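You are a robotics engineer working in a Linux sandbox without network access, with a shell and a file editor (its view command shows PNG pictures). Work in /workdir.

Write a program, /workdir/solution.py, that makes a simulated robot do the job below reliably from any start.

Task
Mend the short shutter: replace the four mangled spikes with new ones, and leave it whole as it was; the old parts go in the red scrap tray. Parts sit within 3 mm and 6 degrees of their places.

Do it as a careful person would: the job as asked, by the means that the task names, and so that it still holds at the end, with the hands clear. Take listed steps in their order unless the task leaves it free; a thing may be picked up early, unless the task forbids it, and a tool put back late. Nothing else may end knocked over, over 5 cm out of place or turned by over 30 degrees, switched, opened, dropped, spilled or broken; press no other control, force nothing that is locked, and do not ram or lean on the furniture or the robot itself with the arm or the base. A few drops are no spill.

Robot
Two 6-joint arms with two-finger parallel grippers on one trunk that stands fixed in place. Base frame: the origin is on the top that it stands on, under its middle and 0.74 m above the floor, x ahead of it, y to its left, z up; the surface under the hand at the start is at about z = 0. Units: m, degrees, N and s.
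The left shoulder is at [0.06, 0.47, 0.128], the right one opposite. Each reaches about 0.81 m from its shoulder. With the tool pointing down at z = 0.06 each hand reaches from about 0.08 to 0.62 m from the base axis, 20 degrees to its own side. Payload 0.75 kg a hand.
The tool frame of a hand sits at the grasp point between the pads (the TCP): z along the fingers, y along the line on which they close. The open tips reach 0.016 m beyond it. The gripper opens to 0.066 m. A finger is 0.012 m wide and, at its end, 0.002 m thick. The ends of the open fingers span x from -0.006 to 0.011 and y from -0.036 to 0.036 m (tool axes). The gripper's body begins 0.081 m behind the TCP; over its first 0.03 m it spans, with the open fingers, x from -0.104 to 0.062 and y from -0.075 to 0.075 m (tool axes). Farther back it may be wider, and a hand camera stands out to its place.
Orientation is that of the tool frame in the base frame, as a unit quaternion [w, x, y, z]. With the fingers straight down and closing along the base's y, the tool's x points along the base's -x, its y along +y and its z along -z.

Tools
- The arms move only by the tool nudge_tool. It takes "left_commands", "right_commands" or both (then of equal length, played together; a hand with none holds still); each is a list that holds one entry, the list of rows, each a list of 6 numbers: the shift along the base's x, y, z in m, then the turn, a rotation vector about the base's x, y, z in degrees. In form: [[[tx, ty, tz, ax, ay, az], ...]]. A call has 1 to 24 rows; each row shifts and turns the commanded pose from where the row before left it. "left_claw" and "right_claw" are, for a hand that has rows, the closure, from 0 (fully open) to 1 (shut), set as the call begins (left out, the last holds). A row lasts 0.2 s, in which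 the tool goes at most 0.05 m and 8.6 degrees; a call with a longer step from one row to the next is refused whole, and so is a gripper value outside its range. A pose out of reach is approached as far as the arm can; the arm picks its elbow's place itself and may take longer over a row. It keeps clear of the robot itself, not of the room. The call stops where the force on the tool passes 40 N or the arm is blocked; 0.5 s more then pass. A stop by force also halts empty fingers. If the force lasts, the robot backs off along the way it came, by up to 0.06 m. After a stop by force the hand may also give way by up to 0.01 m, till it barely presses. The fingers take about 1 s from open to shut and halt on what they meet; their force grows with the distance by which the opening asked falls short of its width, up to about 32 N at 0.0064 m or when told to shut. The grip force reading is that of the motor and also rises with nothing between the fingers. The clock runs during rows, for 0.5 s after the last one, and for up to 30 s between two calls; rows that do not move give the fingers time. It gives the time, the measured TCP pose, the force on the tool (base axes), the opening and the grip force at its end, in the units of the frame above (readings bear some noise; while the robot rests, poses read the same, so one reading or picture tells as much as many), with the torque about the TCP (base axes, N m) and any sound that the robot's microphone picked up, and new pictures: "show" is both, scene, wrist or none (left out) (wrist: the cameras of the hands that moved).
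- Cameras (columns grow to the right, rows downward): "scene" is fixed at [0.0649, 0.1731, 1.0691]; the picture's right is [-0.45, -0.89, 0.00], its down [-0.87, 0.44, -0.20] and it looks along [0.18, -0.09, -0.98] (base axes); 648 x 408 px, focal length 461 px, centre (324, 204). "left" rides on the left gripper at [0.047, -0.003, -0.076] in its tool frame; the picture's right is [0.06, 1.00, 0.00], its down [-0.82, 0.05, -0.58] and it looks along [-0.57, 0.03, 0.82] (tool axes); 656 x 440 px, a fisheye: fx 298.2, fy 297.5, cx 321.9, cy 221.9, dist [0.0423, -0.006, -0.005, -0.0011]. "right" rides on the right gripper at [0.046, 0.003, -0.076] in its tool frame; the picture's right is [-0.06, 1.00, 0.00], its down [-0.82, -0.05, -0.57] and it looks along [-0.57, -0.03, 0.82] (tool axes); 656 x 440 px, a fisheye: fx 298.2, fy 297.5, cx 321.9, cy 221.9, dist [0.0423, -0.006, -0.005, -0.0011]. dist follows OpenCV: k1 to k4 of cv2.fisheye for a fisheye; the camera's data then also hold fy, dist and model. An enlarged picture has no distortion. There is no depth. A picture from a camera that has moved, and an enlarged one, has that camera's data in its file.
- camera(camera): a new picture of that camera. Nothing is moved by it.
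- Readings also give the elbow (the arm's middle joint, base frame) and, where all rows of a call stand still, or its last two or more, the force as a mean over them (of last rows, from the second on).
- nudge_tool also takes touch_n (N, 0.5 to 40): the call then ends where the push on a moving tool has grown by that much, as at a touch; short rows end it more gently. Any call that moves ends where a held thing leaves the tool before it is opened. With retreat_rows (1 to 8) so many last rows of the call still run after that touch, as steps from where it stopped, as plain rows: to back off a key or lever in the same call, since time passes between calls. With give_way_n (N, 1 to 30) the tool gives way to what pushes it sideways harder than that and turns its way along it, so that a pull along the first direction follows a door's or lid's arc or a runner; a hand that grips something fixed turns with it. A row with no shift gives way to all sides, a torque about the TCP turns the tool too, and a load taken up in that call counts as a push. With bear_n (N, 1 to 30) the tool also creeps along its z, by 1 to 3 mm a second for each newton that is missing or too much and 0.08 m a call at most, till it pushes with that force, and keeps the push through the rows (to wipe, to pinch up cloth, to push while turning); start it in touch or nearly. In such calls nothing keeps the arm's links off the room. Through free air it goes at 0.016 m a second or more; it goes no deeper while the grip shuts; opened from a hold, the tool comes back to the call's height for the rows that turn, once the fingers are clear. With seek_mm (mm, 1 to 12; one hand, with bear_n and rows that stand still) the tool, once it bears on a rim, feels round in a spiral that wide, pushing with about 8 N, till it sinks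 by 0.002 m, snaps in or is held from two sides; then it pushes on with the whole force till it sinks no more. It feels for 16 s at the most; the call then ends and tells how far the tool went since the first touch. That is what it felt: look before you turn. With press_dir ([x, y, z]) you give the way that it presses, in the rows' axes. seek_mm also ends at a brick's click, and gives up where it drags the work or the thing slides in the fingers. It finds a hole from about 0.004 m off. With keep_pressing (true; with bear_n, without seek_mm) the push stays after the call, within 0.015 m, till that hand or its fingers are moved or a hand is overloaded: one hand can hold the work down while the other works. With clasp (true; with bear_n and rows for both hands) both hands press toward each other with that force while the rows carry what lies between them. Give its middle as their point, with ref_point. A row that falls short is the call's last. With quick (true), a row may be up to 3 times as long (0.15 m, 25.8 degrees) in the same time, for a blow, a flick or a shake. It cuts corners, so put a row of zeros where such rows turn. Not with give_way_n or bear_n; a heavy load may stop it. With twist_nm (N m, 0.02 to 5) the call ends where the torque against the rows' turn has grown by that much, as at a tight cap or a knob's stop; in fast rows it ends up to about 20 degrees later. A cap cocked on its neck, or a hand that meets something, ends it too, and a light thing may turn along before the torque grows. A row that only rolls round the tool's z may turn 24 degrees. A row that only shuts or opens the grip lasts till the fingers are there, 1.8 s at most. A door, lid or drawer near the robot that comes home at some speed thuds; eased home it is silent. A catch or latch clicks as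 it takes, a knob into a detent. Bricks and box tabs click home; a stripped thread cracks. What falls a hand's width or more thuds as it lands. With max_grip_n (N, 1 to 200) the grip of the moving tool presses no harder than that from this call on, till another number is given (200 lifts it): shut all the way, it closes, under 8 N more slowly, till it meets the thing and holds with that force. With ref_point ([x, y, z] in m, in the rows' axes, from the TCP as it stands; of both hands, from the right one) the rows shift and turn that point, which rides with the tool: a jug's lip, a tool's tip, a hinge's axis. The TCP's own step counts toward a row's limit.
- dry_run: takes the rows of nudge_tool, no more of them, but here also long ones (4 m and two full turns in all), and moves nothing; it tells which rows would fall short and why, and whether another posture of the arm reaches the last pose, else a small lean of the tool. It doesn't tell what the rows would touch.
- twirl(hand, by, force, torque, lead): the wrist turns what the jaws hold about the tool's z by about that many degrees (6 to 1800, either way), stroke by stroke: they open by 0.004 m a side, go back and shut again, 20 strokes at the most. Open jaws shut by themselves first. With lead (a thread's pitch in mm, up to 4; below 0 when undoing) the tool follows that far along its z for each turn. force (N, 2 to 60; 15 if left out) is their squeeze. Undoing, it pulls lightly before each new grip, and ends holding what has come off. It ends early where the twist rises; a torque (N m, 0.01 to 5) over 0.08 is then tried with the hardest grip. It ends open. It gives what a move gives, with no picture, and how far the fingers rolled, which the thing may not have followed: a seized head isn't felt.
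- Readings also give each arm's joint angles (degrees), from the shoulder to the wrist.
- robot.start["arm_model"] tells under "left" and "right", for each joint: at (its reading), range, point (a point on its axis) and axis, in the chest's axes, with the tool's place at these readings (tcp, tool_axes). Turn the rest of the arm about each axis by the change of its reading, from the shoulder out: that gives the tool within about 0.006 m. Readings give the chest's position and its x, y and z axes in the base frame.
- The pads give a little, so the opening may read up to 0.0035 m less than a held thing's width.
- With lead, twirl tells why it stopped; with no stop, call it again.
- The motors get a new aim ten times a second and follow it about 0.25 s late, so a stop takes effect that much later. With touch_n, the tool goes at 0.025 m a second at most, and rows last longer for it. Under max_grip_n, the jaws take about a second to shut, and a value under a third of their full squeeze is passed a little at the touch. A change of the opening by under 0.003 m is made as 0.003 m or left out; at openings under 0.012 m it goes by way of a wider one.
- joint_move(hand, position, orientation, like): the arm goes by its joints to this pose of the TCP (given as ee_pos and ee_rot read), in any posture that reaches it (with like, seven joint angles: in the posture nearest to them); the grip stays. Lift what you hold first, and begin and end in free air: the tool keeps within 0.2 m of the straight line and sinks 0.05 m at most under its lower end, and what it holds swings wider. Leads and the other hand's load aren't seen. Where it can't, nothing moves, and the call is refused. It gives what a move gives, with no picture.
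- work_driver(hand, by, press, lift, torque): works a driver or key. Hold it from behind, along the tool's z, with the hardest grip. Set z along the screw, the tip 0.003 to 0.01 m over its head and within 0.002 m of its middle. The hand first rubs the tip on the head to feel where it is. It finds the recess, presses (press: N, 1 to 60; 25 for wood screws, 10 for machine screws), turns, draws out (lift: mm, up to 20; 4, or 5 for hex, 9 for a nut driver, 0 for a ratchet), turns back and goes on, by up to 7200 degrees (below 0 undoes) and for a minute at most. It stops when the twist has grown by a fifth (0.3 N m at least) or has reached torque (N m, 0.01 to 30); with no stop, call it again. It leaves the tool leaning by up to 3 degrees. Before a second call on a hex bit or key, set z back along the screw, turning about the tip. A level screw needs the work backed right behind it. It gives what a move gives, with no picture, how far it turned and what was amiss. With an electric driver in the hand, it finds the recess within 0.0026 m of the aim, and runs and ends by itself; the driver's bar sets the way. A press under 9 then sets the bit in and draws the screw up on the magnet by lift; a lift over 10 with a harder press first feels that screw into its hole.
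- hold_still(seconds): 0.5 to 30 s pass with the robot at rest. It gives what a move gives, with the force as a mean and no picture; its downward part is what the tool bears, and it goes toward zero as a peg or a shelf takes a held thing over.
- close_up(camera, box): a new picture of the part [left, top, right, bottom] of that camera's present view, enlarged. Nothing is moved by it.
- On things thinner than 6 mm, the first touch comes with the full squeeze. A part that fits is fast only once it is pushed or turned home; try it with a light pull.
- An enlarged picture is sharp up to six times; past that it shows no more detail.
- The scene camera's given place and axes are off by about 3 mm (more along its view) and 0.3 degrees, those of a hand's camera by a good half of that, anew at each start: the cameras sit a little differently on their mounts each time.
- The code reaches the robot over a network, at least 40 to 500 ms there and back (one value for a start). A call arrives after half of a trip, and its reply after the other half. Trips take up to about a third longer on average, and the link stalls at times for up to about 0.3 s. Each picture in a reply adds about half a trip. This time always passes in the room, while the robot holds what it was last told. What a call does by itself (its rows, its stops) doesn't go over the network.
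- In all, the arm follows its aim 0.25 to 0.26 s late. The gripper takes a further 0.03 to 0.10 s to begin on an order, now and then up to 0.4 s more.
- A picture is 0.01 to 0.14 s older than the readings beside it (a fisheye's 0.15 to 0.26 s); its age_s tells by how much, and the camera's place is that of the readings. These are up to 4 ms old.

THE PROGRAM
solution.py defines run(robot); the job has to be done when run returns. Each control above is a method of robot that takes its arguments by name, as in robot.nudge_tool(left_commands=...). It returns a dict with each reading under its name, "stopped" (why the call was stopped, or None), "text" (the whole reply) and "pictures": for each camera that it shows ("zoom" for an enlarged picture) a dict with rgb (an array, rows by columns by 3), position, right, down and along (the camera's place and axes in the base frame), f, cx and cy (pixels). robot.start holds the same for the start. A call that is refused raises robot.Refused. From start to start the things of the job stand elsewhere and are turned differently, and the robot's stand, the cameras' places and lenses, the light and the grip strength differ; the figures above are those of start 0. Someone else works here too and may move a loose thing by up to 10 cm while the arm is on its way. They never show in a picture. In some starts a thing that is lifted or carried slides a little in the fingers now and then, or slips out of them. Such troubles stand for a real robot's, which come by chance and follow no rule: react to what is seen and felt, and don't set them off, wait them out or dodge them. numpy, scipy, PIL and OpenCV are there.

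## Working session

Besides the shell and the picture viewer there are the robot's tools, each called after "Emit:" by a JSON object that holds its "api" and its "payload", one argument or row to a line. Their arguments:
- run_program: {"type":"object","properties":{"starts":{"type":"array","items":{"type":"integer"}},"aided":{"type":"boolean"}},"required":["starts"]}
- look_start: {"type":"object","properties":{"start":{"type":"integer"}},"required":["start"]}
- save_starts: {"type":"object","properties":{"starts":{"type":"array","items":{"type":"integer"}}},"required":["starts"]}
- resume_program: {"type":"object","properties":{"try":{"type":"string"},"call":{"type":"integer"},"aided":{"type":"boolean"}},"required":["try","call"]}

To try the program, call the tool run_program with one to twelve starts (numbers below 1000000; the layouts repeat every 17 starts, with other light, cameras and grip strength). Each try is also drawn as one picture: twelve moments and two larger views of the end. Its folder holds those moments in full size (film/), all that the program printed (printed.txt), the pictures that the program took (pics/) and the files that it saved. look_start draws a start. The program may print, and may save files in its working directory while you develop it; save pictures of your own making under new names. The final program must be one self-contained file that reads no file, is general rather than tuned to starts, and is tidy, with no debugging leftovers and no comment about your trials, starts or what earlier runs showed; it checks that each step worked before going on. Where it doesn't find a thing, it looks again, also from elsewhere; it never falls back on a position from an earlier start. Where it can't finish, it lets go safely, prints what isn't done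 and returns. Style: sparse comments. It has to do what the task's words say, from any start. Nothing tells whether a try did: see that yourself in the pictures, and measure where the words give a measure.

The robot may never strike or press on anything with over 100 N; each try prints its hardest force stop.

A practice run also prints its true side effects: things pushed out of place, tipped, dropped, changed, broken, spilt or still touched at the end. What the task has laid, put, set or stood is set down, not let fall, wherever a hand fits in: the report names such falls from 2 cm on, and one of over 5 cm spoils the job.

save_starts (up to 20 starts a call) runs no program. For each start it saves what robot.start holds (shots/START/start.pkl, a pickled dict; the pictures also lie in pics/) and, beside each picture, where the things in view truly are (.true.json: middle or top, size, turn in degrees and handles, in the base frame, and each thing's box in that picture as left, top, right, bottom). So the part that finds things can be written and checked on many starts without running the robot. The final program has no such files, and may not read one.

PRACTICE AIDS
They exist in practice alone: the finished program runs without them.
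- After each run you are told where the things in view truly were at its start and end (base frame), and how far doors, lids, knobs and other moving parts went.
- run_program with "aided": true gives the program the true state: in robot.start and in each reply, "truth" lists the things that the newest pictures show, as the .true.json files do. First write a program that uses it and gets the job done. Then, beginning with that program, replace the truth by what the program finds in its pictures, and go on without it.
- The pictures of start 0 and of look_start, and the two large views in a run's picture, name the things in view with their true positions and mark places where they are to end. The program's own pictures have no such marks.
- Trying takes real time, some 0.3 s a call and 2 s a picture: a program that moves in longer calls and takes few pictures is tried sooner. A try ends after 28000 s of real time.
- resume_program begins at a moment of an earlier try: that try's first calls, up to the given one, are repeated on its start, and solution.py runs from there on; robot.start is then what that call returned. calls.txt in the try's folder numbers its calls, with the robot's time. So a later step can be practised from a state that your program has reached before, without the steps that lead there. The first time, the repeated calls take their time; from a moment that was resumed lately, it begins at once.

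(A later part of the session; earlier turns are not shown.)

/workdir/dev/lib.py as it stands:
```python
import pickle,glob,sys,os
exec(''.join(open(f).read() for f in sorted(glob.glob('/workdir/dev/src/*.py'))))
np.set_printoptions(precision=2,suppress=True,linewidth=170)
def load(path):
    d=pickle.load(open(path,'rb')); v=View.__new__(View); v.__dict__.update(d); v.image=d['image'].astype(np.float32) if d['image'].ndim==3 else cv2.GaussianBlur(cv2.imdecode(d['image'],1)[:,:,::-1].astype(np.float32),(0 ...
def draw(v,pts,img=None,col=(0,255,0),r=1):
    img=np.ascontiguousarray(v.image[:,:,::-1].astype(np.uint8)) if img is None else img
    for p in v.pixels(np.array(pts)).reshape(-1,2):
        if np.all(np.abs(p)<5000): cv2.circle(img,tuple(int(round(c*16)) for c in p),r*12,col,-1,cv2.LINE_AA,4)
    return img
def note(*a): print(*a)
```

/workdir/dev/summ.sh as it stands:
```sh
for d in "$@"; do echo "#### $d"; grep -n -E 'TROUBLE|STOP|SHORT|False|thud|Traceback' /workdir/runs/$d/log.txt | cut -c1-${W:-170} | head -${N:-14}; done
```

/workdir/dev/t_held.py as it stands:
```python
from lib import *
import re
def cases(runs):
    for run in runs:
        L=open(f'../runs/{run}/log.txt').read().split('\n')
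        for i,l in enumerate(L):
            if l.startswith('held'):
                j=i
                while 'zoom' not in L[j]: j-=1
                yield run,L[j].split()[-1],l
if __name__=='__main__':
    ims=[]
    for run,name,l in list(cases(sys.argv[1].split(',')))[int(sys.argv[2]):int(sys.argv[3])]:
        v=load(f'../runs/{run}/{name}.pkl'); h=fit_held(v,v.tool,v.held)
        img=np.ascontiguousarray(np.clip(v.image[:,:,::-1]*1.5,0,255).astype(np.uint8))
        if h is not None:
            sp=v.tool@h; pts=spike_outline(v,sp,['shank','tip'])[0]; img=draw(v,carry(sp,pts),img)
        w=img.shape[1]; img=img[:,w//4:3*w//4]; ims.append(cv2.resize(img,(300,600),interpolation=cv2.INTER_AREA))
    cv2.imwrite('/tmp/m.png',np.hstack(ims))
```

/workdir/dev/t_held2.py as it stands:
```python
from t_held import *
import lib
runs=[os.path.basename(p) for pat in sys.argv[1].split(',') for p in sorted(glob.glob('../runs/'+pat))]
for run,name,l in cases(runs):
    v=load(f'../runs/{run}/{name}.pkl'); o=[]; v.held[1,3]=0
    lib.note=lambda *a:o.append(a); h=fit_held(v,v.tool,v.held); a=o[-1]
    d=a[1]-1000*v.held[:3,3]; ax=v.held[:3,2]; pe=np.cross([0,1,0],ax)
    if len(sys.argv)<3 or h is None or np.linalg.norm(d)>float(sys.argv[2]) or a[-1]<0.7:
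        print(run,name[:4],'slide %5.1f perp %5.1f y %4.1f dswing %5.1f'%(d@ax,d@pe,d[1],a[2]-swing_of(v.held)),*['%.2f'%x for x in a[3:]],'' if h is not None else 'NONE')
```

Emit:
{"api": "run_program", "payload": {
  "starts": [1000,1001,1002,1003,1004,1005,1006,1007,1008,1009,1010,1011]
}}

```text
start 1000: the program ran to its end; ended at 512 s after 279 calls; force stops 0; side effects: none; picture: runs/016_start1000/film.png
truly, at the start (base frame, m): short shutter middle [0.348, 0.15, 0.067], turned -90.0 degrees; blue spike middle [0.397, 0.415, 0.045], turned -78.0 degrees; blue spike middle [0.446, 0.425, 0.045], turned -78.0 degrees; blue spike middle [0.497, 0.435, 0.045], turned -78.0 degrees; blue spike middle [0.55, 0.446, 0.045], turned -78.0 degrees; mangled spike middle [0.258, 0.29, 0.046], turned -90.0 degrees; mangled spike middle [0.438, 0.29, 0.046], turned -90.0 degrees; mangled spike middle [0.258, 0.01, 0.046], turned -90.0 degrees; mangled spike middle [0.438, 0.01, 0.046], turned -90.0 degrees; spike tray top [0.364, -0.181, 0.004], turned -95.0 degrees; paint tank middle [0.328, -0.595, 0.071], turned -90.0 degrees; thumb nut middle [0.288, -0.46, 0.008], turned -90.0 degrees; tank cover middle [0.433, -0.375, 0.02], turned -90.0 degrees; thumb nut middle [0.288, -0.402, 0.008], turned -90.0 degrees; thumb nut middle [0.288, -0.344, 0.008], turned -90.0 degrees; drilled block middle [0.472, 0.43, 0.02], turned -78.0 degrees
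truly, at the end (base frame, m): short shutter middle [0.348, 0.151, 0.067], turned -90.0 degrees; blue spike middle [0.258, 0.29, 0.046], turned -107.0 degrees; blue spike middle [0.438, 0.29, 0.046], turned -94.0 degrees; blue spike middle [0.438, 0.01, 0.046], turned -140.0 degrees; blue spike middle [0.258, 0.01, 0.046], turned -134.0 degrees; mangled spike middle [0.373, -0.149, 0.011], turned 85.0 degrees; mangled spike middle [0.367, -0.207, 0.011], turned 103.0 degrees; mangled spike middle [0.362, -0.195, 0.011], turned -104.0 degrees; mangled spike middle [0.361, -0.178, 0.011], turned -101.0 degrees; spike tray top [0.365, -0.183, 0.004], turned -94.0 degrees; paint tank middle [0.328, -0.595, 0.071], turned -90.0 degrees; thumb nut middle [0.288, -0.46, 0.008], turned -90.0 degrees; flat brown box inner wall middle [0.303, 0.596, 0.002], turned to -0.0 degrees (shut 90.0, open 0.0); thumb nut middle [0.288, -0.402, 0.008], turned -90.0 degrees; flat brown box wall top middle [0.303, 0.625, 0.002], turned to -0.0 degrees (shut 90.0, open 0.0); flat brown box front wall middle [0.303, 0.655, 0.002], turned to -0.0 degrees (shut 90.0, open 0.0)
truly, parts that move: flat brown box inner wall turns from 90 (shut) to 0 (open) degrees: -0 at the start, -0 to -0 on the way, -0 at the end; flat brown box wall top turns from 90 (shut) to 0 (open) degrees: -0 at the start, -0 to -0 on the way, -0 at the end; flat brown box front wall turns from 90 (shut) to 0 (open) degrees: -0 at the start, -0 to -0 on the way, -0 at the end; flat brown box left front ear turns from 90 (shut) to 0 (open) degrees: -0 at the start, -0 to -0 on the way, -0 at the end; flat brown box right front ear turns from 90 (shut) to 0 (open) degrees: -0 at the start, -0 to -0 on the way, -0 at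 the end

start 1001: the program ran to its end; ended at 495 s after 270 calls; force stops 0; side effects: none; picture: runs/016_start1001/film.png
truly, at the start (base frame, m): short shutter middle [0.348, 0.1, 0.067], turned -90.0 degrees; blue spike middle [0.243, 0.442, 0.045], turned -114.0 degrees; blue spike middle [0.289, 0.422, 0.045], turned -114.0 degrees; blue spike middle [0.336, 0.401, 0.045], turned -114.0 degrees; blue spike middle [0.386, 0.378, 0.045], turned -114.0 degrees; mangled spike middle [0.258, 0.24, 0.046], turned -90.0 degrees; mangled spike middle [0.438, 0.24, 0.046], turned -90.0 degrees; mangled spike middle [0.258, -0.04, 0.046], turned -90.0 degrees; mangled spike middle [0.438, -0.04, 0.046], turned -90.0 degrees; spike tray top [0.416, -0.238, 0.004], turned -84.0 degrees; tank cover middle [0.433, -0.425, 0.02], turned -90.0 degrees; thumb nut middle [0.288, -0.452, 0.008], turned -90.0 degrees; thumb nut middle [0.288, -0.51, 0.008], turned -90.0 degrees; thumb nut middle [0.288, -0.394, 0.008], turned -90.0 degrees; paint tank middle [0.328, -0.645, 0.071], turned -90.0 degrees; thumb nut middle [0.288, -0.336, 0.008], turned -90.0 degrees
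truly, at the end (base frame, m): short shutter middle [0.348, 0.1, 0.067], turned -90.0 degrees; blue spike middle [0.258, 0.24, 0.046], turned -96.0 degrees; blue spike middle [0.438, 0.24, 0.046], turned -70.0 degrees; blue spike middle [0.438, -0.04, 0.046], turned -115.0 degrees; blue spike middle [0.258, -0.04, 0.046], turned 179.0 degrees; mangled spike middle [0.417, -0.204, 0.011], turned 96.0 degrees; mangled spike middle [0.427, -0.257, 0.011], turned 97.0 degrees; mangled spike middle [0.421, -0.245, 0.011], turned -95.0 degrees; mangled spike middle [0.417, -0.218, 0.011], turned -90.0 degrees; spike tray top [0.418, -0.234, 0.004], turned -84.0 degrees; drilled block middle [0.316, 0.412, 0.02], turned -115.0 degrees; flat brown box inner wall middle [0.303, 0.546, 0.002], turned to -0.0 degrees (shut 90.0, open 0.0); paint tank middle [0.328, -0.645, 0.071], turned -90.0 degrees; thumb nut middle [0.288, -0.51, 0.008], turned -90.0 degrees; flat brown box wall top middle [0.303, 0.575, 0.002], turned to -0.0 degrees (shut 90.0, open 0.0); thumb nut middle [0.288, -0.452, 0.008], turned -90.0 degrees
truly, parts that move: flat brown box inner wall turns from 90 (shut) to 0 (open) degrees: -0 at the start, -0 to -0 on the way, -0 at the end; flat brown box wall top turns from 90 (shut) to 0 (open) degrees: -0 at the start, -0 to -0 on the way, -0 at the end; flat brown box front wall turns from 90 (shut) to 0 (open) degrees: -0 at the start, -0 to -0 on the way, -0 at the end; flat brown box left front ear turns from 90 (shut) to 0 (open) degrees: -0 at the start, -0 to -0 on the way, -0 at the end; flat brown box right front ear turns from 90 (shut) to 0 (open) degrees: -0 at the start, -0 to -0 on the way, -0 at the end

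start 1002: the program ran to its end; ended at 508 s after 298 calls; force stops 0; side effects: none; picture: runs/016_start1002/film.png
truly, at the start (base frame, m): short shutter middle [0.348, 0.0, 0.067], turned -90.0 degrees; blue spike middle [0.188, 0.319, 0.045], turned -108.0 degrees; blue spike middle [0.235, 0.304, 0.045], turned -108.0 degrees; blue spike middle [0.285, 0.289, 0.045], turned -108.0 degrees; blue spike middle [0.337, 0.272, 0.045], turned -108.0 degrees; mangled spike middle [0.258, 0.14, 0.046], turned -90.0 degrees; mangled spike middle [0.438, 0.14, 0.046], turned -90.0 degrees; mangled spike middle [0.258, -0.14, 0.046], turned -90.0 degrees; mangled spike middle [0.438, -0.14, 0.046], turned -90.0 degrees; spike tray top [0.254, -0.31, 0.004], turned -104.0 degrees; drilled block middle [0.261, 0.296, 0.02], turned -108.0 degrees; flat brown box inner wall middle [0.303, 0.446, 0.002], turned to -0.0 degrees (shut 90.0, open 0.0); leaflet middle [0.639, 0.11, 0.133], turned -88.0 degrees; flat brown box wall top middle [0.303, 0.475, 0.002], turned to -0.0 degrees (shut 90.0, open 0.0); flat brown box front wall middle [0.303, 0.505, 0.002], turned to -0.0 degrees (shut 90.0, open 0.0); red scrap tray middle [0.254, -0.31, 0.014], turned -104.0 degrees
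truly, at the end (base frame, m): short shutter middle [0.348, 0.0, 0.067], turned -90.0 degrees; blue spike middle [0.258, 0.14, 0.046], turned 177.0 degrees; blue spike middle [0.438, 0.14, 0.046], turned -152.0 degrees; blue spike middle [0.258, -0.14, 0.046], turned -176.0 degrees; blue spike middle [0.438, -0.14, 0.046], turned 165.0 degrees; mangled spike middle [0.239, -0.353, 0.011], turned -105.0 degrees; mangled spike middle [0.249, -0.332, 0.011], turned 82.0 degrees; mangled spike middle [0.25, -0.315, 0.011], turned -104.0 degrees; mangled spike middle [0.254, -0.295, 0.011], turned -108.0 degrees; spike tray top [0.255, -0.31, 0.004], turned -104.0 degrees; thumb nut middle [0.288, -0.494, 0.008], turned -90.0 degrees; thumb nut middle [0.288, -0.436, 0.008], turned -90.0 degrees; thumb nut middle [0.288, -0.552, 0.008], turned -90.0 degrees; flat brown box front wall middle [0.303, 0.505, 0.002], turned to -0.0 degrees (shut 90.0, open 0.0); flat brown box wall top middle [0.303, 0.475, 0.002], turned to -0.0 degrees (shut 90.0, open 0.0); flat brown box inner wall middle [0.303, 0.446, 0.002], turned to -0.0 degrees (shut 90.0, open 0.0)
truly, parts that move: flat brown box inner wall turns from 90 (shut) to 0 (open) degrees: -0 at the start, -0 to -0 on the way, -0 at the end; flat brown box wall top turns from 90 (shut) to 0 (open) degrees: -0 at the start, -0 to -0 on the way, -0 at the end; flat brown box front wall turns from 90 (shut) to 0 (open) degrees: -0 at the start, -0 to -0 on the way, -0 at the end; flat brown box left front ear turns from 90 (shut) to 0 (open) degrees: -0 at the start, -0 to -0 on the way, -0 at the end; flat brown box right front ear turns from 90 (shut) to 0 (open) degrees: -0 at the start, -0 to -0 on the way, -0 at the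 end

start 1003: the program ran to its end; ended at 560 s after 276 calls; force stops 0; side effects: none; picture: runs/016_start1003/film.png
truly, at the start (base frame, m): short shutter middle [0.348, 0.1, 0.067], turned -90.0 degrees; blue spike middle [0.252, 0.382, 0.045], turned -94.0 degrees; blue spike middle [0.301, 0.378, 0.045], turned -94.0 degrees; blue spike middle [0.353, 0.374, 0.045], turned -94.0 degrees; blue spike middle [0.407, 0.37, 0.045], turned -94.0 degrees; mangled spike middle [0.258, 0.24, 0.046], turned -90.0 degrees; mangled spike middle [0.438, 0.24, 0.046], turned -90.0 degrees; mangled spike middle [0.258, -0.04, 0.046], turned -90.0 degrees; mangled spike middle [0.438, -0.04, 0.046], turned -90.0 degrees; spike tray top [0.325, -0.214, 0.004], turned -78.0 degrees; tank cover middle [0.433, -0.425, 0.02], turned -90.0 degrees; thumb nut middle [0.288, -0.452, 0.008], turned -90.0 degrees; thumb nut middle [0.288, -0.51, 0.008], turned -90.0 degrees; thumb nut middle [0.288, -0.394, 0.008], turned -90.0 degrees; paint tank middle [0.328, -0.645, 0.071], turned -90.0 degrees; thumb nut middle [0.288, -0.336, 0.008], turned -90.0 degrees
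truly, at the end (base frame, m): short shutter middle [0.348, 0.101, 0.067], turned -90.0 degrees; blue spike middle [0.258, 0.24, 0.046], turned -82.0 degrees; blue spike middle [0.438, 0.24, 0.046], turned -72.0 degrees; blue spike middle [0.438, -0.04, 0.046], turned -91.0 degrees; blue spike middle [0.258, -0.04, 0.046], turned -178.0 degrees; mangled spike middle [0.335, -0.236, 0.017], turned 76.0 degrees; mangled spike middle [0.325, -0.182, 0.011], turned 102.0 degrees; mangled spike middle [0.326, -0.231, 0.011], turned -91.0 degrees; mangled spike middle [0.321, -0.21, 0.011], turned -83.0 degrees; spike tray top [0.325, -0.214, 0.004], turned -78.0 degrees; paint tank middle [0.328, -0.645, 0.071], turned -90.0 degrees; thumb nut middle [0.288, -0.51, 0.008], turned -90.0 degrees; thumb nut middle [0.288, -0.452, 0.008], turned -90.0 degrees; flat brown box inner wall middle [0.303, 0.546, 0.002], turned to -0.0 degrees (shut 90.0, open 0.0); flat brown box wall top middle [0.303, 0.575, 0.002], turned to -0.0 degrees (shut 90.0, open 0.0); drilled block middle [0.33, 0.375, 0.02], turned -94.0 degrees
truly, parts that move: flat brown box inner wall turns from 90 (shut) to 0 (open) degrees: -0 at the start, -0 to -0 on the way, -0 at the end; flat brown box wall top turns from 90 (shut) to 0 (open) degrees: -0 at the start, -0 to -0 on the way, -0 at the end; flat brown box front wall turns from 90 (shut) to 0 (open) degrees: -0 at the start, -0 to -0 on the way, -0 at the end; flat brown box right front ear turns from 90 (shut) to 0 (open) degrees: -0 at the start, -0 to -0 on the way, -0 at the end; flat brown box left front ear turns from 90 (shut) to 0 (open) degrees: -0 at the start, -0 to -0 on the way, -0 at the end

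start 1004: the program ran to its end; ended at 501 s after 273 calls; force stops 0; side effects: none; picture: runs/016_start1004/film.png
truly, at the start (base frame, m): short shutter middle [0.348, 0.15, 0.067], turned -90.0 degrees; blue spike middle [0.248, 0.493, 0.045], turned -112.0 degrees; blue spike middle [0.294, 0.475, 0.045], turned -112.0 degrees; blue spike middle [0.343, 0.456, 0.045], turned -112.0 degrees; blue spike middle [0.393, 0.436, 0.045], turned -112.0 degrees; mangled spike middle [0.258, 0.29, 0.046], turned -90.0 degrees; mangled spike middle [0.438, 0.29, 0.046], turned -90.0 degrees; mangled spike middle [0.258, 0.01, 0.046], turned -90.0 degrees; mangled spike middle [0.438, 0.01, 0.046], turned -90.0 degrees; spike tray top [0.41, -0.157, 0.004], turned -91.0 degrees; paint tank middle [0.328, -0.595, 0.071], turned -90.0 degrees; thumb nut middle [0.288, -0.46, 0.008], turned -90.0 degrees; tank cover middle [0.433, -0.375, 0.02], turned -90.0 degrees; thumb nut middle [0.288, -0.402, 0.008], turned -90.0 degrees; drilled block middle [0.32, 0.465, 0.02], turned -112.0 degrees; thumb nut middle [0.288, -0.344, 0.008], turned -90.0 degrees
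truly, at the end (base frame, m): short shutter middle [0.347, 0.151, 0.067], turned -90.0 degrees; blue spike middle [0.258, 0.29, 0.046], turned -89.0 degrees; blue spike middle [0.438, 0.29, 0.046], turned -170.0 degrees; blue spike middle [0.438, 0.01, 0.046], turned -156.0 degrees; blue spike middle [0.258, 0.01, 0.046], turned -149.0 degrees; mangled spike middle [0.408, -0.13, 0.011], turned 90.0 degrees; mangled spike middle [0.415, -0.185, 0.011], turned 102.0 degrees; mangled spike middle [0.409, -0.173, 0.011], turned -105.0 degrees; mangled spike middle [0.409, -0.146, 0.011], turned -94.0 degrees; spike tray top [0.41, -0.157, 0.004], turned -91.0 degrees; drilled block middle [0.323, 0.468, 0.02], turned -113.0 degrees; paint tank middle [0.328, -0.595, 0.071], turned -90.0 degrees; thumb nut middle [0.288, -0.46, 0.008], turned -90.0 degrees; flat brown box inner wall middle [0.303, 0.596, 0.002], turned to -0.0 degrees (shut 90.0, open 0.0); thumb nut middle [0.288, -0.402, 0.008], turned -90.0 degrees; flat brown box front wall middle [0.303, 0.655, 0.002], turned to -0.0 degrees (shut 90.0, open 0.0)
truly, parts that move: flat brown box inner wall turns from 90 (shut) to 0 (open) degrees: -0 at the start, -0 to -0 on the way, -0 at the end; flat brown box wall top turns from 90 (shut) to 0 (open) degrees: -0 at the start, -0 to -0 on the way, -0 at the end; flat brown box front wall turns from 90 (shut) to 0 (open) degrees: -0 at the start, -0 to -0 on the way, -0 at the end; flat brown box left front ear turns from 90 (shut) to 0 (open) degrees: -0 at the start, -0 to -0 on the way, -0 at the end; flat brown box right front ear turns from 90 (shut) to 0 (open) degrees: -0 at the start, -0 to -0 on the way, -0 at the end

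start 1005: the program ran to its end; ended at 534 s after 273 calls; force stops 0; side effects: none; picture: runs/016_start1005/film.png
truly, at the start (base frame, m): short shutter middle [0.298, 0.15, 0.067], turned -90.0 degrees; blue spike middle [0.208, 0.439, 0.045], turned -65.0 degrees; blue spike middle [0.253, 0.459, 0.045], turned -65.0 degrees; blue spike middle [0.3, 0.481, 0.045], turned -65.0 degrees; blue spike middle [0.349, 0.504, 0.045], turned -65.0 degrees; mangled spike middle [0.208, 0.29, 0.046], turned -90.0 degrees; mangled spike middle [0.388, 0.29, 0.046], turned -90.0 degrees; mangled spike middle [0.208, 0.01, 0.046], turned -90.0 degrees; mangled spike middle [0.388, 0.01, 0.046], turned -90.0 degrees; spike tray top [0.326, -0.176, 0.004], turned -99.0 degrees; tank cover middle [0.383, -0.375, 0.02], turned -90.0 degrees; paint tank middle [0.278, -0.595, 0.071], turned -90.0 degrees; thumb nut middle [0.238, -0.46, 0.008], turned -90.0 degrees; leaflet middle [0.592, -0.595, 0.133], turned -90.0 degrees; thumb nut middle [0.238, -0.402, 0.008], turned -90.0 degrees; thumb nut middle [0.238, -0.344, 0.008], turned -90.0 degrees
truly, at the end (base frame, m): short shutter middle [0.298, 0.15, 0.067], turned -90.0 degrees; blue spike middle [0.208, 0.29, 0.046], turned -70.0 degrees; blue spike middle [0.388, 0.29, 0.046], turned -11.0 degrees; blue spike middle [0.388, 0.01, 0.046], turned -76.0 degrees; blue spike middle [0.208, 0.01, 0.046], turned 173.0 degrees; mangled spike middle [0.327, -0.145, 0.011], turned 97.0 degrees; mangled spike middle [0.323, -0.211, 0.011], turned 83.0 degrees; mangled spike middle [0.32, -0.197, 0.011], turned -114.0 degrees; mangled spike middle [0.322, -0.17, 0.011], turned -102.0 degrees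; spike tray top [0.326, -0.176, 0.004], turned -99.0 degrees; paint tank middle [0.278, -0.595, 0.071], turned -90.0 degrees; drilled block middle [0.283, 0.472, 0.02], turned -65.0 degrees; thumb nut middle [0.238, -0.46, 0.008], turned -90.0 degrees; flat brown box inner wall middle [0.253, 0.596, 0.002], turned to -0.0 degrees (shut 90.0, open 0.0); thumb nut middle [0.238, -0.402, 0.008], turned -90.0 degrees; flat brown box wall top middle [0.253, 0.625, 0.002], turned to -0.0 degrees (shut 90.0, open 0.0)
truly, parts that move: flat brown box inner wall turns from 90 (shut) to 0 (open) degrees: -0 at the start, -0 to -0 on the way, -0 at the end; flat brown box wall top turns from 90 (shut) to 0 (open) degrees: -0 at the start, -0 to -0 on the way, -0 at the end; flat brown box front wall turns from 90 (shut) to 0 (open) degrees: -0 at the start, -0 to -0 on the way, -0 at the end; flat brown box right front ear turns from 90 (shut) to 0 (open) degrees: -0 at the start, -0 to -0 on the way, -0 at the end; flat brown box left front ear turns from 90 (shut) to 0 (open) degrees: -0 at the start, -0 to -0 on the way, -0 at the end

start 1006: the program ran to its end; ended at 482 s after 271 calls; force stops 0; side effects: none; picture: runs/016_start1006/film.png
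truly, at the start (base frame, m): short shutter middle [0.348, 0.1, 0.067], turned -90.0 degrees; blue spike middle [0.257, 0.407, 0.045], turned -103.0 degrees; blue spike middle [0.306, 0.396, 0.045], turned -103.0 degrees; blue spike middle [0.356, 0.384, 0.045], turned -103.0 degrees; blue spike middle [0.409, 0.371, 0.045], turned -103.0 degrees; mangled spike middle [0.258, 0.24, 0.046], turned -90.0 degrees; mangled spike middle [0.438, 0.24, 0.046], turned -90.0 degrees; mangled spike middle [0.258, -0.04, 0.046], turned -90.0 degrees; mangled spike middle [0.438, -0.04, 0.046], turned -90.0 degrees; spike tray top [0.269, -0.203, 0.004], turned -84.0 degrees; tank cover middle [0.433, -0.425, 0.02], turned -90.0 degrees; thumb nut middle [0.288, -0.452, 0.008], turned -90.0 degrees; thumb nut middle [0.288, -0.51, 0.008], turned -90.0 degrees; thumb nut middle [0.288, -0.394, 0.008], turned -90.0 degrees; paint tank middle [0.328, -0.645, 0.071], turned -90.0 degrees; thumb nut middle [0.288, -0.336, 0.008], turned -90.0 degrees
truly, at the end (base frame, m): short shutter middle [0.348, 0.1, 0.067], turned -90.0 degrees; blue spike middle [0.258, 0.24, 0.046], turned -74.0 degrees; blue spike middle [0.438, 0.24, 0.046], turned -134.0 degrees; blue spike middle [0.438, -0.04, 0.046], turned 171.0 degrees; blue spike middle [0.258, -0.04, 0.046], turned 149.0 degrees; mangled spike middle [0.275, -0.238, 0.011], turned 111.0 degrees; mangled spike middle [0.267, -0.167, 0.011], turned 93.0 degrees; mangled spike middle [0.271, -0.22, 0.011], turned -100.0 degrees; mangled spike middle [0.265, -0.2, 0.011], turned -91.0 degrees; spike tray top [0.271, -0.202, 0.004], turned -84.0 degrees; paint tank middle [0.328, -0.645, 0.071], turned -90.0 degrees; thumb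 nut middle [0.288, -0.51, 0.008], turned -90.0 degrees; thumb nut middle [0.288, -0.452, 0.008], turned -90.0 degrees; drilled block middle [0.332, 0.389, 0.02], turned -104.0 degrees; flat brown box inner wall middle [0.303, 0.546, 0.002], turned to -0.0 degrees (shut 90.0, open 0.0); flat brown box wall top middle [0.303, 0.575, 0.002], turned to -0.0 degrees (shut 90.0, open 0.0)
truly, parts that move: flat brown box inner wall turns from 90 (shut) to 0 (open) degrees: -0 at the start, -0 to -0 on the way, -0 at the end; flat brown box wall top turns from 90 (shut) to 0 (open) degrees: -0 at the start, -0 to -0 on the way, -0 at the end; flat brown box front wall turns from 90 (shut) to 0 (open) degrees: -0 at the start, -0 to -0 on the way, -0 at the end; flat brown box left front ear turns from 90 (shut) to 0 (open) degrees: -0 at the start, -0 to -0 on the way, -0 at the end; flat brown box right front ear turns from 90 (shut) to 0 (open) degrees: -0 at the start, -0 to -0 on the way, -0 at the end

start 1007: the program ran to its end; ended at 640 s after 295 calls; force stops 0; side effects: none; picture: runs/016_start1007/film.png
truly, at the start (base frame, m): short shutter middle [0.348, 0.0, 0.067], turned -90.0 degrees; blue spike middle [0.187, 0.33, 0.045], turned -89.0 degrees; blue spike middle [0.236, 0.331, 0.045], turned -89.0 degrees; blue spike middle [0.288, 0.333, 0.045], turned -89.0 degrees; blue spike middle [0.343, 0.334, 0.045], turned -89.0 degrees; mangled spike middle [0.258, 0.14, 0.046], turned -90.0 degrees; mangled spike middle [0.438, 0.14, 0.046], turned -90.0 degrees; mangled spike middle [0.258, -0.14, 0.046], turned -90.0 degrees; mangled spike middle [0.438, -0.14, 0.046], turned -90.0 degrees; spike tray top [0.296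, -0.314, 0.004], turned -95.0 degrees; drilled block middle [0.264, 0.332, 0.02], turned -89.0 degrees; leaflet middle [0.602, -0.046, 0.133], turned -90.0 degrees; flat brown box inner wall middle [0.303, 0.446, 0.002], turned to -0.0 degrees (shut 90.0, open 0.0); flat brown box wall top middle [0.303, 0.475, 0.002], turned to -0.0 degrees (shut 90.0, open 0.0); red scrap tray middle [0.296, -0.314, 0.014], turned -95.0 degrees; flat brown box front wall middle [0.303, 0.505, 0.002], turned to -0.0 degrees (shut 90.0, open 0.0)
truly, at the end (base frame, m): short shutter middle [0.348, 0.0, 0.067], turned -90.0 degrees; blue spike middle [0.258, 0.14, 0.046], turned -27.0 degrees; blue spike middle [0.438, 0.14, 0.046], turned -44.0 degrees; blue spike middle [0.258, -0.14, 0.046], turned -77.0 degrees; blue spike middle [0.438, -0.14, 0.046], turned -126.0 degrees; mangled spike middle [0.302, -0.281, 0.011], turned 88.0 degrees; mangled spike middle [0.298, -0.341, 0.011], turned 92.0 degrees; mangled spike middle [0.293, -0.332, 0.011], turned -101.0 degrees; mangled spike middle [0.296, -0.304, 0.011], turned -99.0 degrees; spike tray top [0.296, -0.314, 0.004], turned -94.0 degrees; thumb nut middle [0.288, -0.494, 0.008], turned -90.0 degrees; thumb nut middle [0.288, -0.552, 0.008], turned -90.0 degrees; thumb nut middle [0.288, -0.436, 0.008], turned -90.0 degrees; flat brown box front wall middle [0.303, 0.505, 0.002], turned to -0.0 degrees (shut 90.0, open 0.0); flat brown box wall top middle [0.303, 0.475, 0.002], turned to -0.0 degrees (shut 90.0, open 0.0); flat brown box inner wall middle [0.303, 0.446, 0.002], turned to -0.0 degrees (shut 90.0, open 0.0)
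truly, parts that move: flat brown box inner wall turns from 90 (shut) to 0 (open) degrees: -0 at the start, -0 to -0 on the way, -0 at the end; flat brown box wall top turns from 90 (shut) to 0 (open) degrees: -0 at the start, -0 to -0 on the way, -0 at the end; flat brown box front wall turns from 90 (shut) to 0 (open) degrees: -0 at the start, -0 to -0 on the way, -0 at the end; flat brown box left front ear turns from 90 (shut) to 0 (open) degrees: -0 at the start, -0 to -0 on the way, -0 at the end; flat brown box right front ear turns from 90 (shut) to 0 (open) degrees: -0 at the start, -0 to -0 on the way, -0 at the end

start 1008: the program ran to its end; ended at 463 s after 272 calls; force stops 0; side effects: none; picture: runs/016_start1008/film.png
truly, at the start (base frame, m): short shutter middle [0.348, 0.1, 0.067], turned -90.0 degrees; blue spike middle [0.28, 0.373, 0.045], turned -82.0 degrees; blue spike middle [0.329, 0.38, 0.045], turned -82.0 degrees; blue spike middle [0.38, 0.387, 0.045], turned -82.0 degrees; blue spike middle [0.434, 0.394, 0.045], turned -82.0 degrees; mangled spike middle [0.258, 0.24, 0.046], turned -90.0 degrees; mangled spike middle [0.438, 0.24, 0.046], turned -90.0 degrees; mangled spike middle [0.258, -0.04, 0.046], turned -90.0 degrees; mangled spike middle [0.438, -0.04, 0.046], turned -90.0 degrees; spike tray top [0.412, -0.212, 0.004], turned -87.0 degrees; tank cover middle [0.433, -0.425, 0.02], turned -90.0 degrees; thumb nut middle [0.288, -0.452, 0.008], turned -90.0 degrees; thumb nut middle [0.288, -0.51, 0.008], turned -90.0 degrees; thumb nut middle [0.288, -0.394, 0.008], turned -90.0 degrees; paint tank middle [0.328, -0.645, 0.071], turned -90.0 degrees; thumb nut middle [0.288, -0.336,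 0.008], turned -90.0 degrees
truly, at the end (base frame, m): short shutter middle [0.348, 0.101, 0.067], turned -90.0 degrees; blue spike middle [0.258, 0.24, 0.046], turned -71.0 degrees; blue spike middle [0.438, 0.24, 0.046], turned -95.0 degrees; blue spike middle [0.438, -0.04, 0.046], turned -81.0 degrees; blue spike middle [0.258, -0.04, 0.046], turned -167.0 degrees; mangled spike middle [0.419, -0.233, 0.017], turned 60.0 degrees; mangled spike middle [0.414, -0.186, 0.011], turned 87.0 degrees; mangled spike middle [0.411, -0.233, 0.011], turned -103.0 degrees; mangled spike middle [0.411, -0.209, 0.011], turned -96.0 degrees; spike tray top [0.413, -0.212, 0.004], turned -87.0 degrees; paint tank middle [0.328, -0.645, 0.071], turned -90.0 degrees; thumb nut middle [0.288, -0.51, 0.008], turned -90.0 degrees; flat brown box inner wall middle [0.303, 0.546, 0.002], turned to -0.0 degrees (shut 90.0, open 0.0); drilled block middle [0.363, 0.386, 0.02], turned -82.0 degrees; thumb nut middle [0.288, -0.452, 0.008], turned -90.0 degrees; flat brown box wall top middle [0.303, 0.575, 0.002], turned to -0.0 degrees (shut 90.0, open 0.0)
truly, parts that move: flat brown box inner wall turns from 90 (shut) to 0 (open) degrees: -0 at the start, -0 to -0 on the way, -0 at the end; flat brown box wall top turns from 90 (shut) to 0 (open) degrees: -0 at the start, -0 to -0 on the way, -0 at the end; flat brown box front wall turns from 90 (shut) to 0 (open) degrees: -0 at the start, -0 to -0 on the way, -0 at the end; flat brown box left front ear turns from 90 (shut) to 0 (open) degrees: -0 at the start, -0 to -0 on the way, -0 at the end; flat brown box right front ear turns from 90 (shut) to 0 (open) degrees: -0 at the start, -0 to -0 on the way, -0 at the end

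start 1009: the program ran to its end; ended at 464 s after 269 calls; force stops 0; side effects: none; picture: runs/016_start1009/film.png
truly, at the start (base frame, m): short shutter middle [0.348, 0.1, 0.067], turned -90.0 degrees; blue spike middle [0.23, 0.418, 0.045], turned -107.0 degrees; blue spike middle [0.277, 0.403, 0.045], turned -107.0 degrees; blue spike middle [0.327, 0.388, 0.045], turned -107.0 degrees; blue spike middle [0.379, 0.372, 0.045], turned -107.0 degrees; mangled spike middle [0.258, 0.24, 0.046], turned -90.0 degrees; mangled spike middle [0.438, 0.24, 0.046], turned -90.0 degrees; mangled spike middle [0.258, -0.04, 0.046], turned -90.0 degrees; mangled spike middle [0.438, -0.04, 0.046], turned -90.0 degrees; spike tray top [0.437, -0.243, 0.004], turned -85.0 degrees; drilled block middle [0.303, 0.395, 0.02], turned -107.0 degrees; flat brown box inner wall middle [0.303, 0.546, 0.002], turned to -0.0 degrees (shut 90.0, open 0.0); flat brown box wall top middle [0.303, 0.575, 0.002], turned to -0.0 degrees (shut 90.0, open 0.0); flat brown box front wall middle [0.303, 0.605, 0.002], turned to -0.0 degrees (shut 90.0, open 0.0); flat brown box right front ear middle [0.416, 0.606, 0.002], turned to -0.0 degrees (shut 90.0, open 0.0); flat brown box left front ear middle [0.19, 0.606, 0.002], turned to -0.0 degrees (shut 90.0, open 0.0)
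truly, at the end (base frame, m): short shutter middle [0.347, 0.1, 0.067], turned -90.0 degrees; blue spike middle [0.258, 0.24, 0.046], turned -96.0 degrees; blue spike middle [0.438, 0.24, 0.046], turned -166.0 degrees; blue spike middle [0.438, -0.04, 0.046], turned -98.0 degrees; blue spike middle [0.258, -0.04, 0.046], turned -165.0 degrees; mangled spike middle [0.448, -0.268, 0.011], turned 113.0 degrees; mangled spike middle [0.44, -0.21, 0.011], turned 98.0 degrees; mangled spike middle [0.44, -0.255, 0.011], turned -89.0 degrees; mangled spike middle [0.437, -0.236, 0.011], turned -90.0 degrees; spike tray top [0.44, -0.243, 0.004], turned -85.0 degrees; drilled block middle [0.307, 0.392, 0.02], turned -107.0 degrees; flat brown box inner wall middle [0.303, 0.546, 0.002], turned to -0.0 degrees (shut 90.0, open 0.0); paint tank middle [0.328, -0.645, 0.071], turned -90.0 degrees; thumb nut middle [0.288, -0.51, 0.008], turned -90.0 degrees; flat brown box wall top middle [0.303, 0.575, 0.002], turned to -0.0 degrees (shut 90.0, open 0.0); thumb nut middle [0.288, -0.452, 0.008], turned -90.0 degrees
truly, parts that move: flat brown box inner wall turns from 90 (shut) to 0 (open) degrees: -0 at the start, -0 to -0 on the way, -0 at the end; flat brown box wall top turns from 90 (shut) to 0 (open) degrees: -0 at the start, -0 to -0 on the way, -0 at the end; flat brown box front wall turns from 90 (shut) to 0 (open) degrees: -0 at the start, -0 to -0 on the way, -0 at the end; flat brown box right front ear turns from 90 (shut) to 0 (open) degrees: -0 at the start, -0 to -0 on the way, -0 at the end; flat brown box left front ear turns from 90 (shut) to 0 (open) degrees: -0 at the start, -0 to -0 on the way, -0 at the end

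start 1010: the program ran to its end; ended at 461 s after 277 calls; force stops 0; side effects: none; picture: runs/016_start1010/film.png
truly, at the start (base frame, m): short shutter middle [0.348, 0.1, 0.067], turned -90.0 degrees; blue spike middle [0.256, 0.423, 0.045], turned -105.0 degrees; blue spike middle [0.304, 0.411, 0.045], turned -105.0 degrees; blue spike middle [0.354, 0.398, 0.045], turned -105.0 degrees; blue spike middle [0.407, 0.384, 0.045], turned -105.0 degrees; mangled spike middle [0.258, 0.24, 0.046], turned -90.0 degrees; mangled spike middle [0.438, 0.24, 0.046], turned -90.0 degrees; mangled spike middle [0.258, -0.04, 0.046], turned -90.0 degrees; mangled spike middle [0.438, -0.04, 0.046], turned -90.0 degrees; spike tray top [0.336, -0.221, 0.004], turned -90.0 degrees; tank cover middle [0.433, -0.425, 0.02], turned -90.0 degrees; thumb nut middle [0.288, -0.452, 0.008], turned -90.0 degrees; thumb nut middle [0.288, -0.51, 0.008], turned -90.0 degrees; thumb nut middle [0.288, -0.394, 0.008], turned -90.0 degrees; paint tank middle [0.328, -0.645, 0.071], turned -90.0 degrees; thumb nut middle [0.288, -0.336, 0.008], turned -90.0 degrees
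truly, at the end (base frame, m): short shutter middle [0.348, 0.101, 0.067], turned -90.0 degrees; blue spike middle [0.258, 0.24, 0.046], turned 131.0 degrees; blue spike middle [0.438, 0.24, 0.046], turned -119.0 degrees; blue spike middle [0.438, -0.04, 0.046], turned -177.0 degrees; blue spike middle [0.258, -0.04, 0.046], turned -155.0 degrees; mangled spike middle [0.34, -0.215, 0.011], turned -101.0 degrees; mangled spike middle [0.339, -0.202, 0.011], turned 92.0 degrees; mangled spike middle [0.33, -0.233, 0.011], turned -104.0 degrees; mangled spike middle [0.339, -0.261, 0.011], turned -68.0 degrees; spike tray top [0.337, -0.221, 0.004], turned -90.0 degrees; paint tank middle [0.328, -0.645, 0.071], turned -90.0 degrees; drilled block middle [0.336, 0.403, 0.02], turned -105.0 degrees; thumb nut middle [0.288, -0.51, 0.008], turned -90.0 degrees; flat brown box inner wall middle [0.303, 0.546, 0.002], turned to -0.0 degrees (shut 90.0, open 0.0); thumb nut middle [0.288, -0.452, 0.008], turned -90.0 degrees; flat brown box wall top middle [0.303, 0.575, 0.002], turned to -0.0 degrees (shut 90.0, open 0.0)
truly, parts that move: flat brown box inner wall turns from 90 (shut) to 0 (open) degrees: -0 at the start, -0 to -0 on the way, -0 at the end; flat brown box wall top turns from 90 (shut) to 0 (open) degrees: -0 at the start, -0 to -0 on the way, -0 at the end; flat brown box front wall turns from 90 (shut) to 0 (open) degrees: -0 at the start, -0 to -0 on the way, -0 at the end; flat brown box left front ear turns from 90 (shut) to 0 (open) degrees: -0 at the start, -0 to -0 on the way, -0 at the end; flat brown box right front ear turns from 90 (shut) to 0 (open) degrees: -0 at the start, -0 to -0 on the way, -0 at the end

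start 1011: the program ran to its end; ended at 460 s after 270 calls; force stops 0; side effects: none; picture: runs/016_start1011/film.png
truly, at the start (base frame, m): short shutter middle [0.348, 0.1, 0.067], turned -90.0 degrees; blue spike middle [0.373, 0.398, 0.045], turned -65.0 degrees; blue spike middle [0.418, 0.419, 0.045], turned -65.0 degrees; blue spike middle [0.465, 0.44, 0.045], turned -65.0 degrees; blue spike middle [0.515, 0.463, 0.045], turned -65.0 degrees; mangled spike middle [0.258, 0.24, 0.046], turned -90.0 degrees; mangled spike middle [0.438, 0.24, 0.046], turned -90.0 degrees; mangled spike middle [0.258, -0.04, 0.046], turned -90.0 degrees; mangled spike middle [0.438, -0.04, 0.046], turned -90.0 degrees; spike tray top [0.448, -0.245, 0.004], turned -86.0 degrees; tank cover middle [0.433, -0.425, 0.02], turned -90.0 degrees; thumb nut middle [0.288, -0.452, 0.008], turned -90.0 degrees; thumb nut middle [0.288, -0.51, 0.008], turned -90.0 degrees; thumb nut middle [0.288, -0.394, 0.008], turned -90.0 degrees; paint tank middle [0.328, -0.645, 0.071], turned -90.0 degrees; thumb nut middle [0.288, -0.336, 0.008], turned -90.0 degrees
truly, at the end (base frame, m): short shutter middle [0.348, 0.101, 0.067], turned -90.0 degrees; blue spike middle [0.258, 0.24, 0.046], turned -106.0 degrees; blue spike middle [0.438, 0.24, 0.046], turned -88.0 degrees; blue spike middle [0.438, -0.04, 0.046], turned -159.0 degrees; blue spike middle [0.258, -0.04, 0.046], turned -148.0 degrees; mangled spike middle [0.456, -0.27, 0.015], turned 101.0 degrees; mangled spike middle [0.455, -0.223, 0.011], turned 109.0 degrees; mangled spike middle [0.444, -0.256, 0.011], turned -91.0 degrees; mangled spike middle [0.462, -0.253, 0.017], turned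 21.0 degrees; spike tray top [0.45, -0.245, 0.004], turned -86.0 degrees; paint tank middle [0.328, -0.645, 0.071], turned -90.0 degrees; flat brown box inner wall middle [0.303, 0.546, 0.002], turned to -0.0 degrees (shut 90.0, open 0.0); thumb nut middle [0.288, -0.51, 0.008], turned -90.0 degrees; thumb nut middle [0.288, -0.452, 0.008], turned -90.0 degrees; flat brown box wall top middle [0.303, 0.575, 0.002], turned to -0.0 degrees (shut 90.0, open 0.0); flat brown box front wall middle [0.303, 0.605, 0.002], turned to -0.0 degrees (shut 90.0, open 0.0)
truly, parts that move: flat brown box inner wall turns from 90 (shut) to 0 (open) degrees: -0 at the start, -0 to -0 on the way, -0 at the end; flat brown box wall top turns from 90 (shut) to 0 (open) degrees: -0 at the start, -0 to -0 on the way, -0 at the end; flat brown box front wall turns from 90 (shut) to 0 (open) degrees: -0 at the start, -0 to -0 on the way, -0 at the end; flat brown box left front ear turns from 90 (shut) to 0 (open) degrees: -0 at the start, -0 to -0 on the way, -0 at the end; flat brown box right front ear turns from 90 (shut) to 0 (open) degrees: -0 at the start, -0 to -0 on the way, -0 at the end
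```

```bash
cd /workdir/dev && for d in ../runs/016*; do n=$(grep -c -E 'TROUBLE|STOP|SHORT|False|thud' $d/log.txt); [ $n != 0 ] && sh summ.sh $(basename $d); done; python3 t_held2.py '016*' 1.8; grep -h -o 'HEARD.*' ../runs/016*/log.txt | sort | uniq -c; grep -h '^pressed' ../runs/016*/log.txt | cut -d' ' -f2,3 | sort | uniq -c
```

```text
#### 016_start1000
67:  look v012_l False 0 0.00 [0. 0. 0. 0. 0. 0.] 0.00
136:  look v019_l False 13 1.00 [-0.68  0.04 -0.17  0.    0.05 -0.02] 0.20
#### 016_start1005
64:  look v011_l False 30 1.00 [-0.67 -0.07 -0.26  0.03  0.08  0.02] 0.14
#### 016_start1008
64:  look v011_l False 46 0.94 [ 0.01  1.34 -0.16  0.12 -0.03 -0.05] 0.99
#### 016_start1010
64:  look v011_l False 60 0.67 [ 1.15  2.12  0.56 -0.21 -0.03  0.05] 4.05
138:  look v020_l False 59 1.00 [-0.42  1.1   0.29  0.02  0.06  0.17] 0.95
365:  look v044_l False 56 1.00 [ 0.3   0.81  0.03  0.04 -0.04  0.09] 0.98
#### 016_start1011
64:  look v011_l False 10 1.00 [ 0.    0.32 -0.08  0.01  0.    0.01] 0.02
132:  look v018_l False 0 0.00 [0. 0. 0. 0. 0. 0.] 0.00
354:  look v042_l False 49 1.00 [-0.12  1.06  0.56 -0.03 -0.02 -0.03] 2.30
016_start1002 v014 slide   0.7 perp  -0.0 y  0.3 dswing  -2.5 -0.10 1.00 0.70 
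016_start1002 v021 slide  -1.9 perp  -0.9 y -0.0 dswing  -0.7 0.02 1.00 0.75 
016_start1004 v034 slide   1.7 perp  -1.4 y  0.3 dswing  -0.3 0.04 0.96 0.82 
016_start1006 v021 slide   0.8 perp  -0.2 y  0.2 dswing  -2.3 -1.19 0.99 0.68 
016_start1007 v021 slide  -2.4 perp  -0.2 y  0.0 dswing  -3.2 0.16 0.98 0.79 
016_start1007 v025 slide   1.4 perp  -0.1 y  0.4 dswing  -2.1 1.47 0.98 0.68 
016_start1007 v038 slide   0.9 perp  -0.2 y  0.3 dswing  -1.5 2.26 1.00 0.68 
016_start1008 v021 slide   1.0 perp  -0.0 y  0.0 dswing  -2.2 2.08 0.99 0.69 
016_start1008 v034 slide  -1.8 perp   0.5 y  0.3 dswing  -0.8 3.92 0.98 0.76 
016_start1010 v014 slide   0.9 perp  -0.3 y  0.4 dswing  -0.8 -0.46 0.76 0.83 NONE
     48 HEARD pop  
     48 HEARD snap  
     10 16 snap
     14 24 snap
     24 8 snap
```

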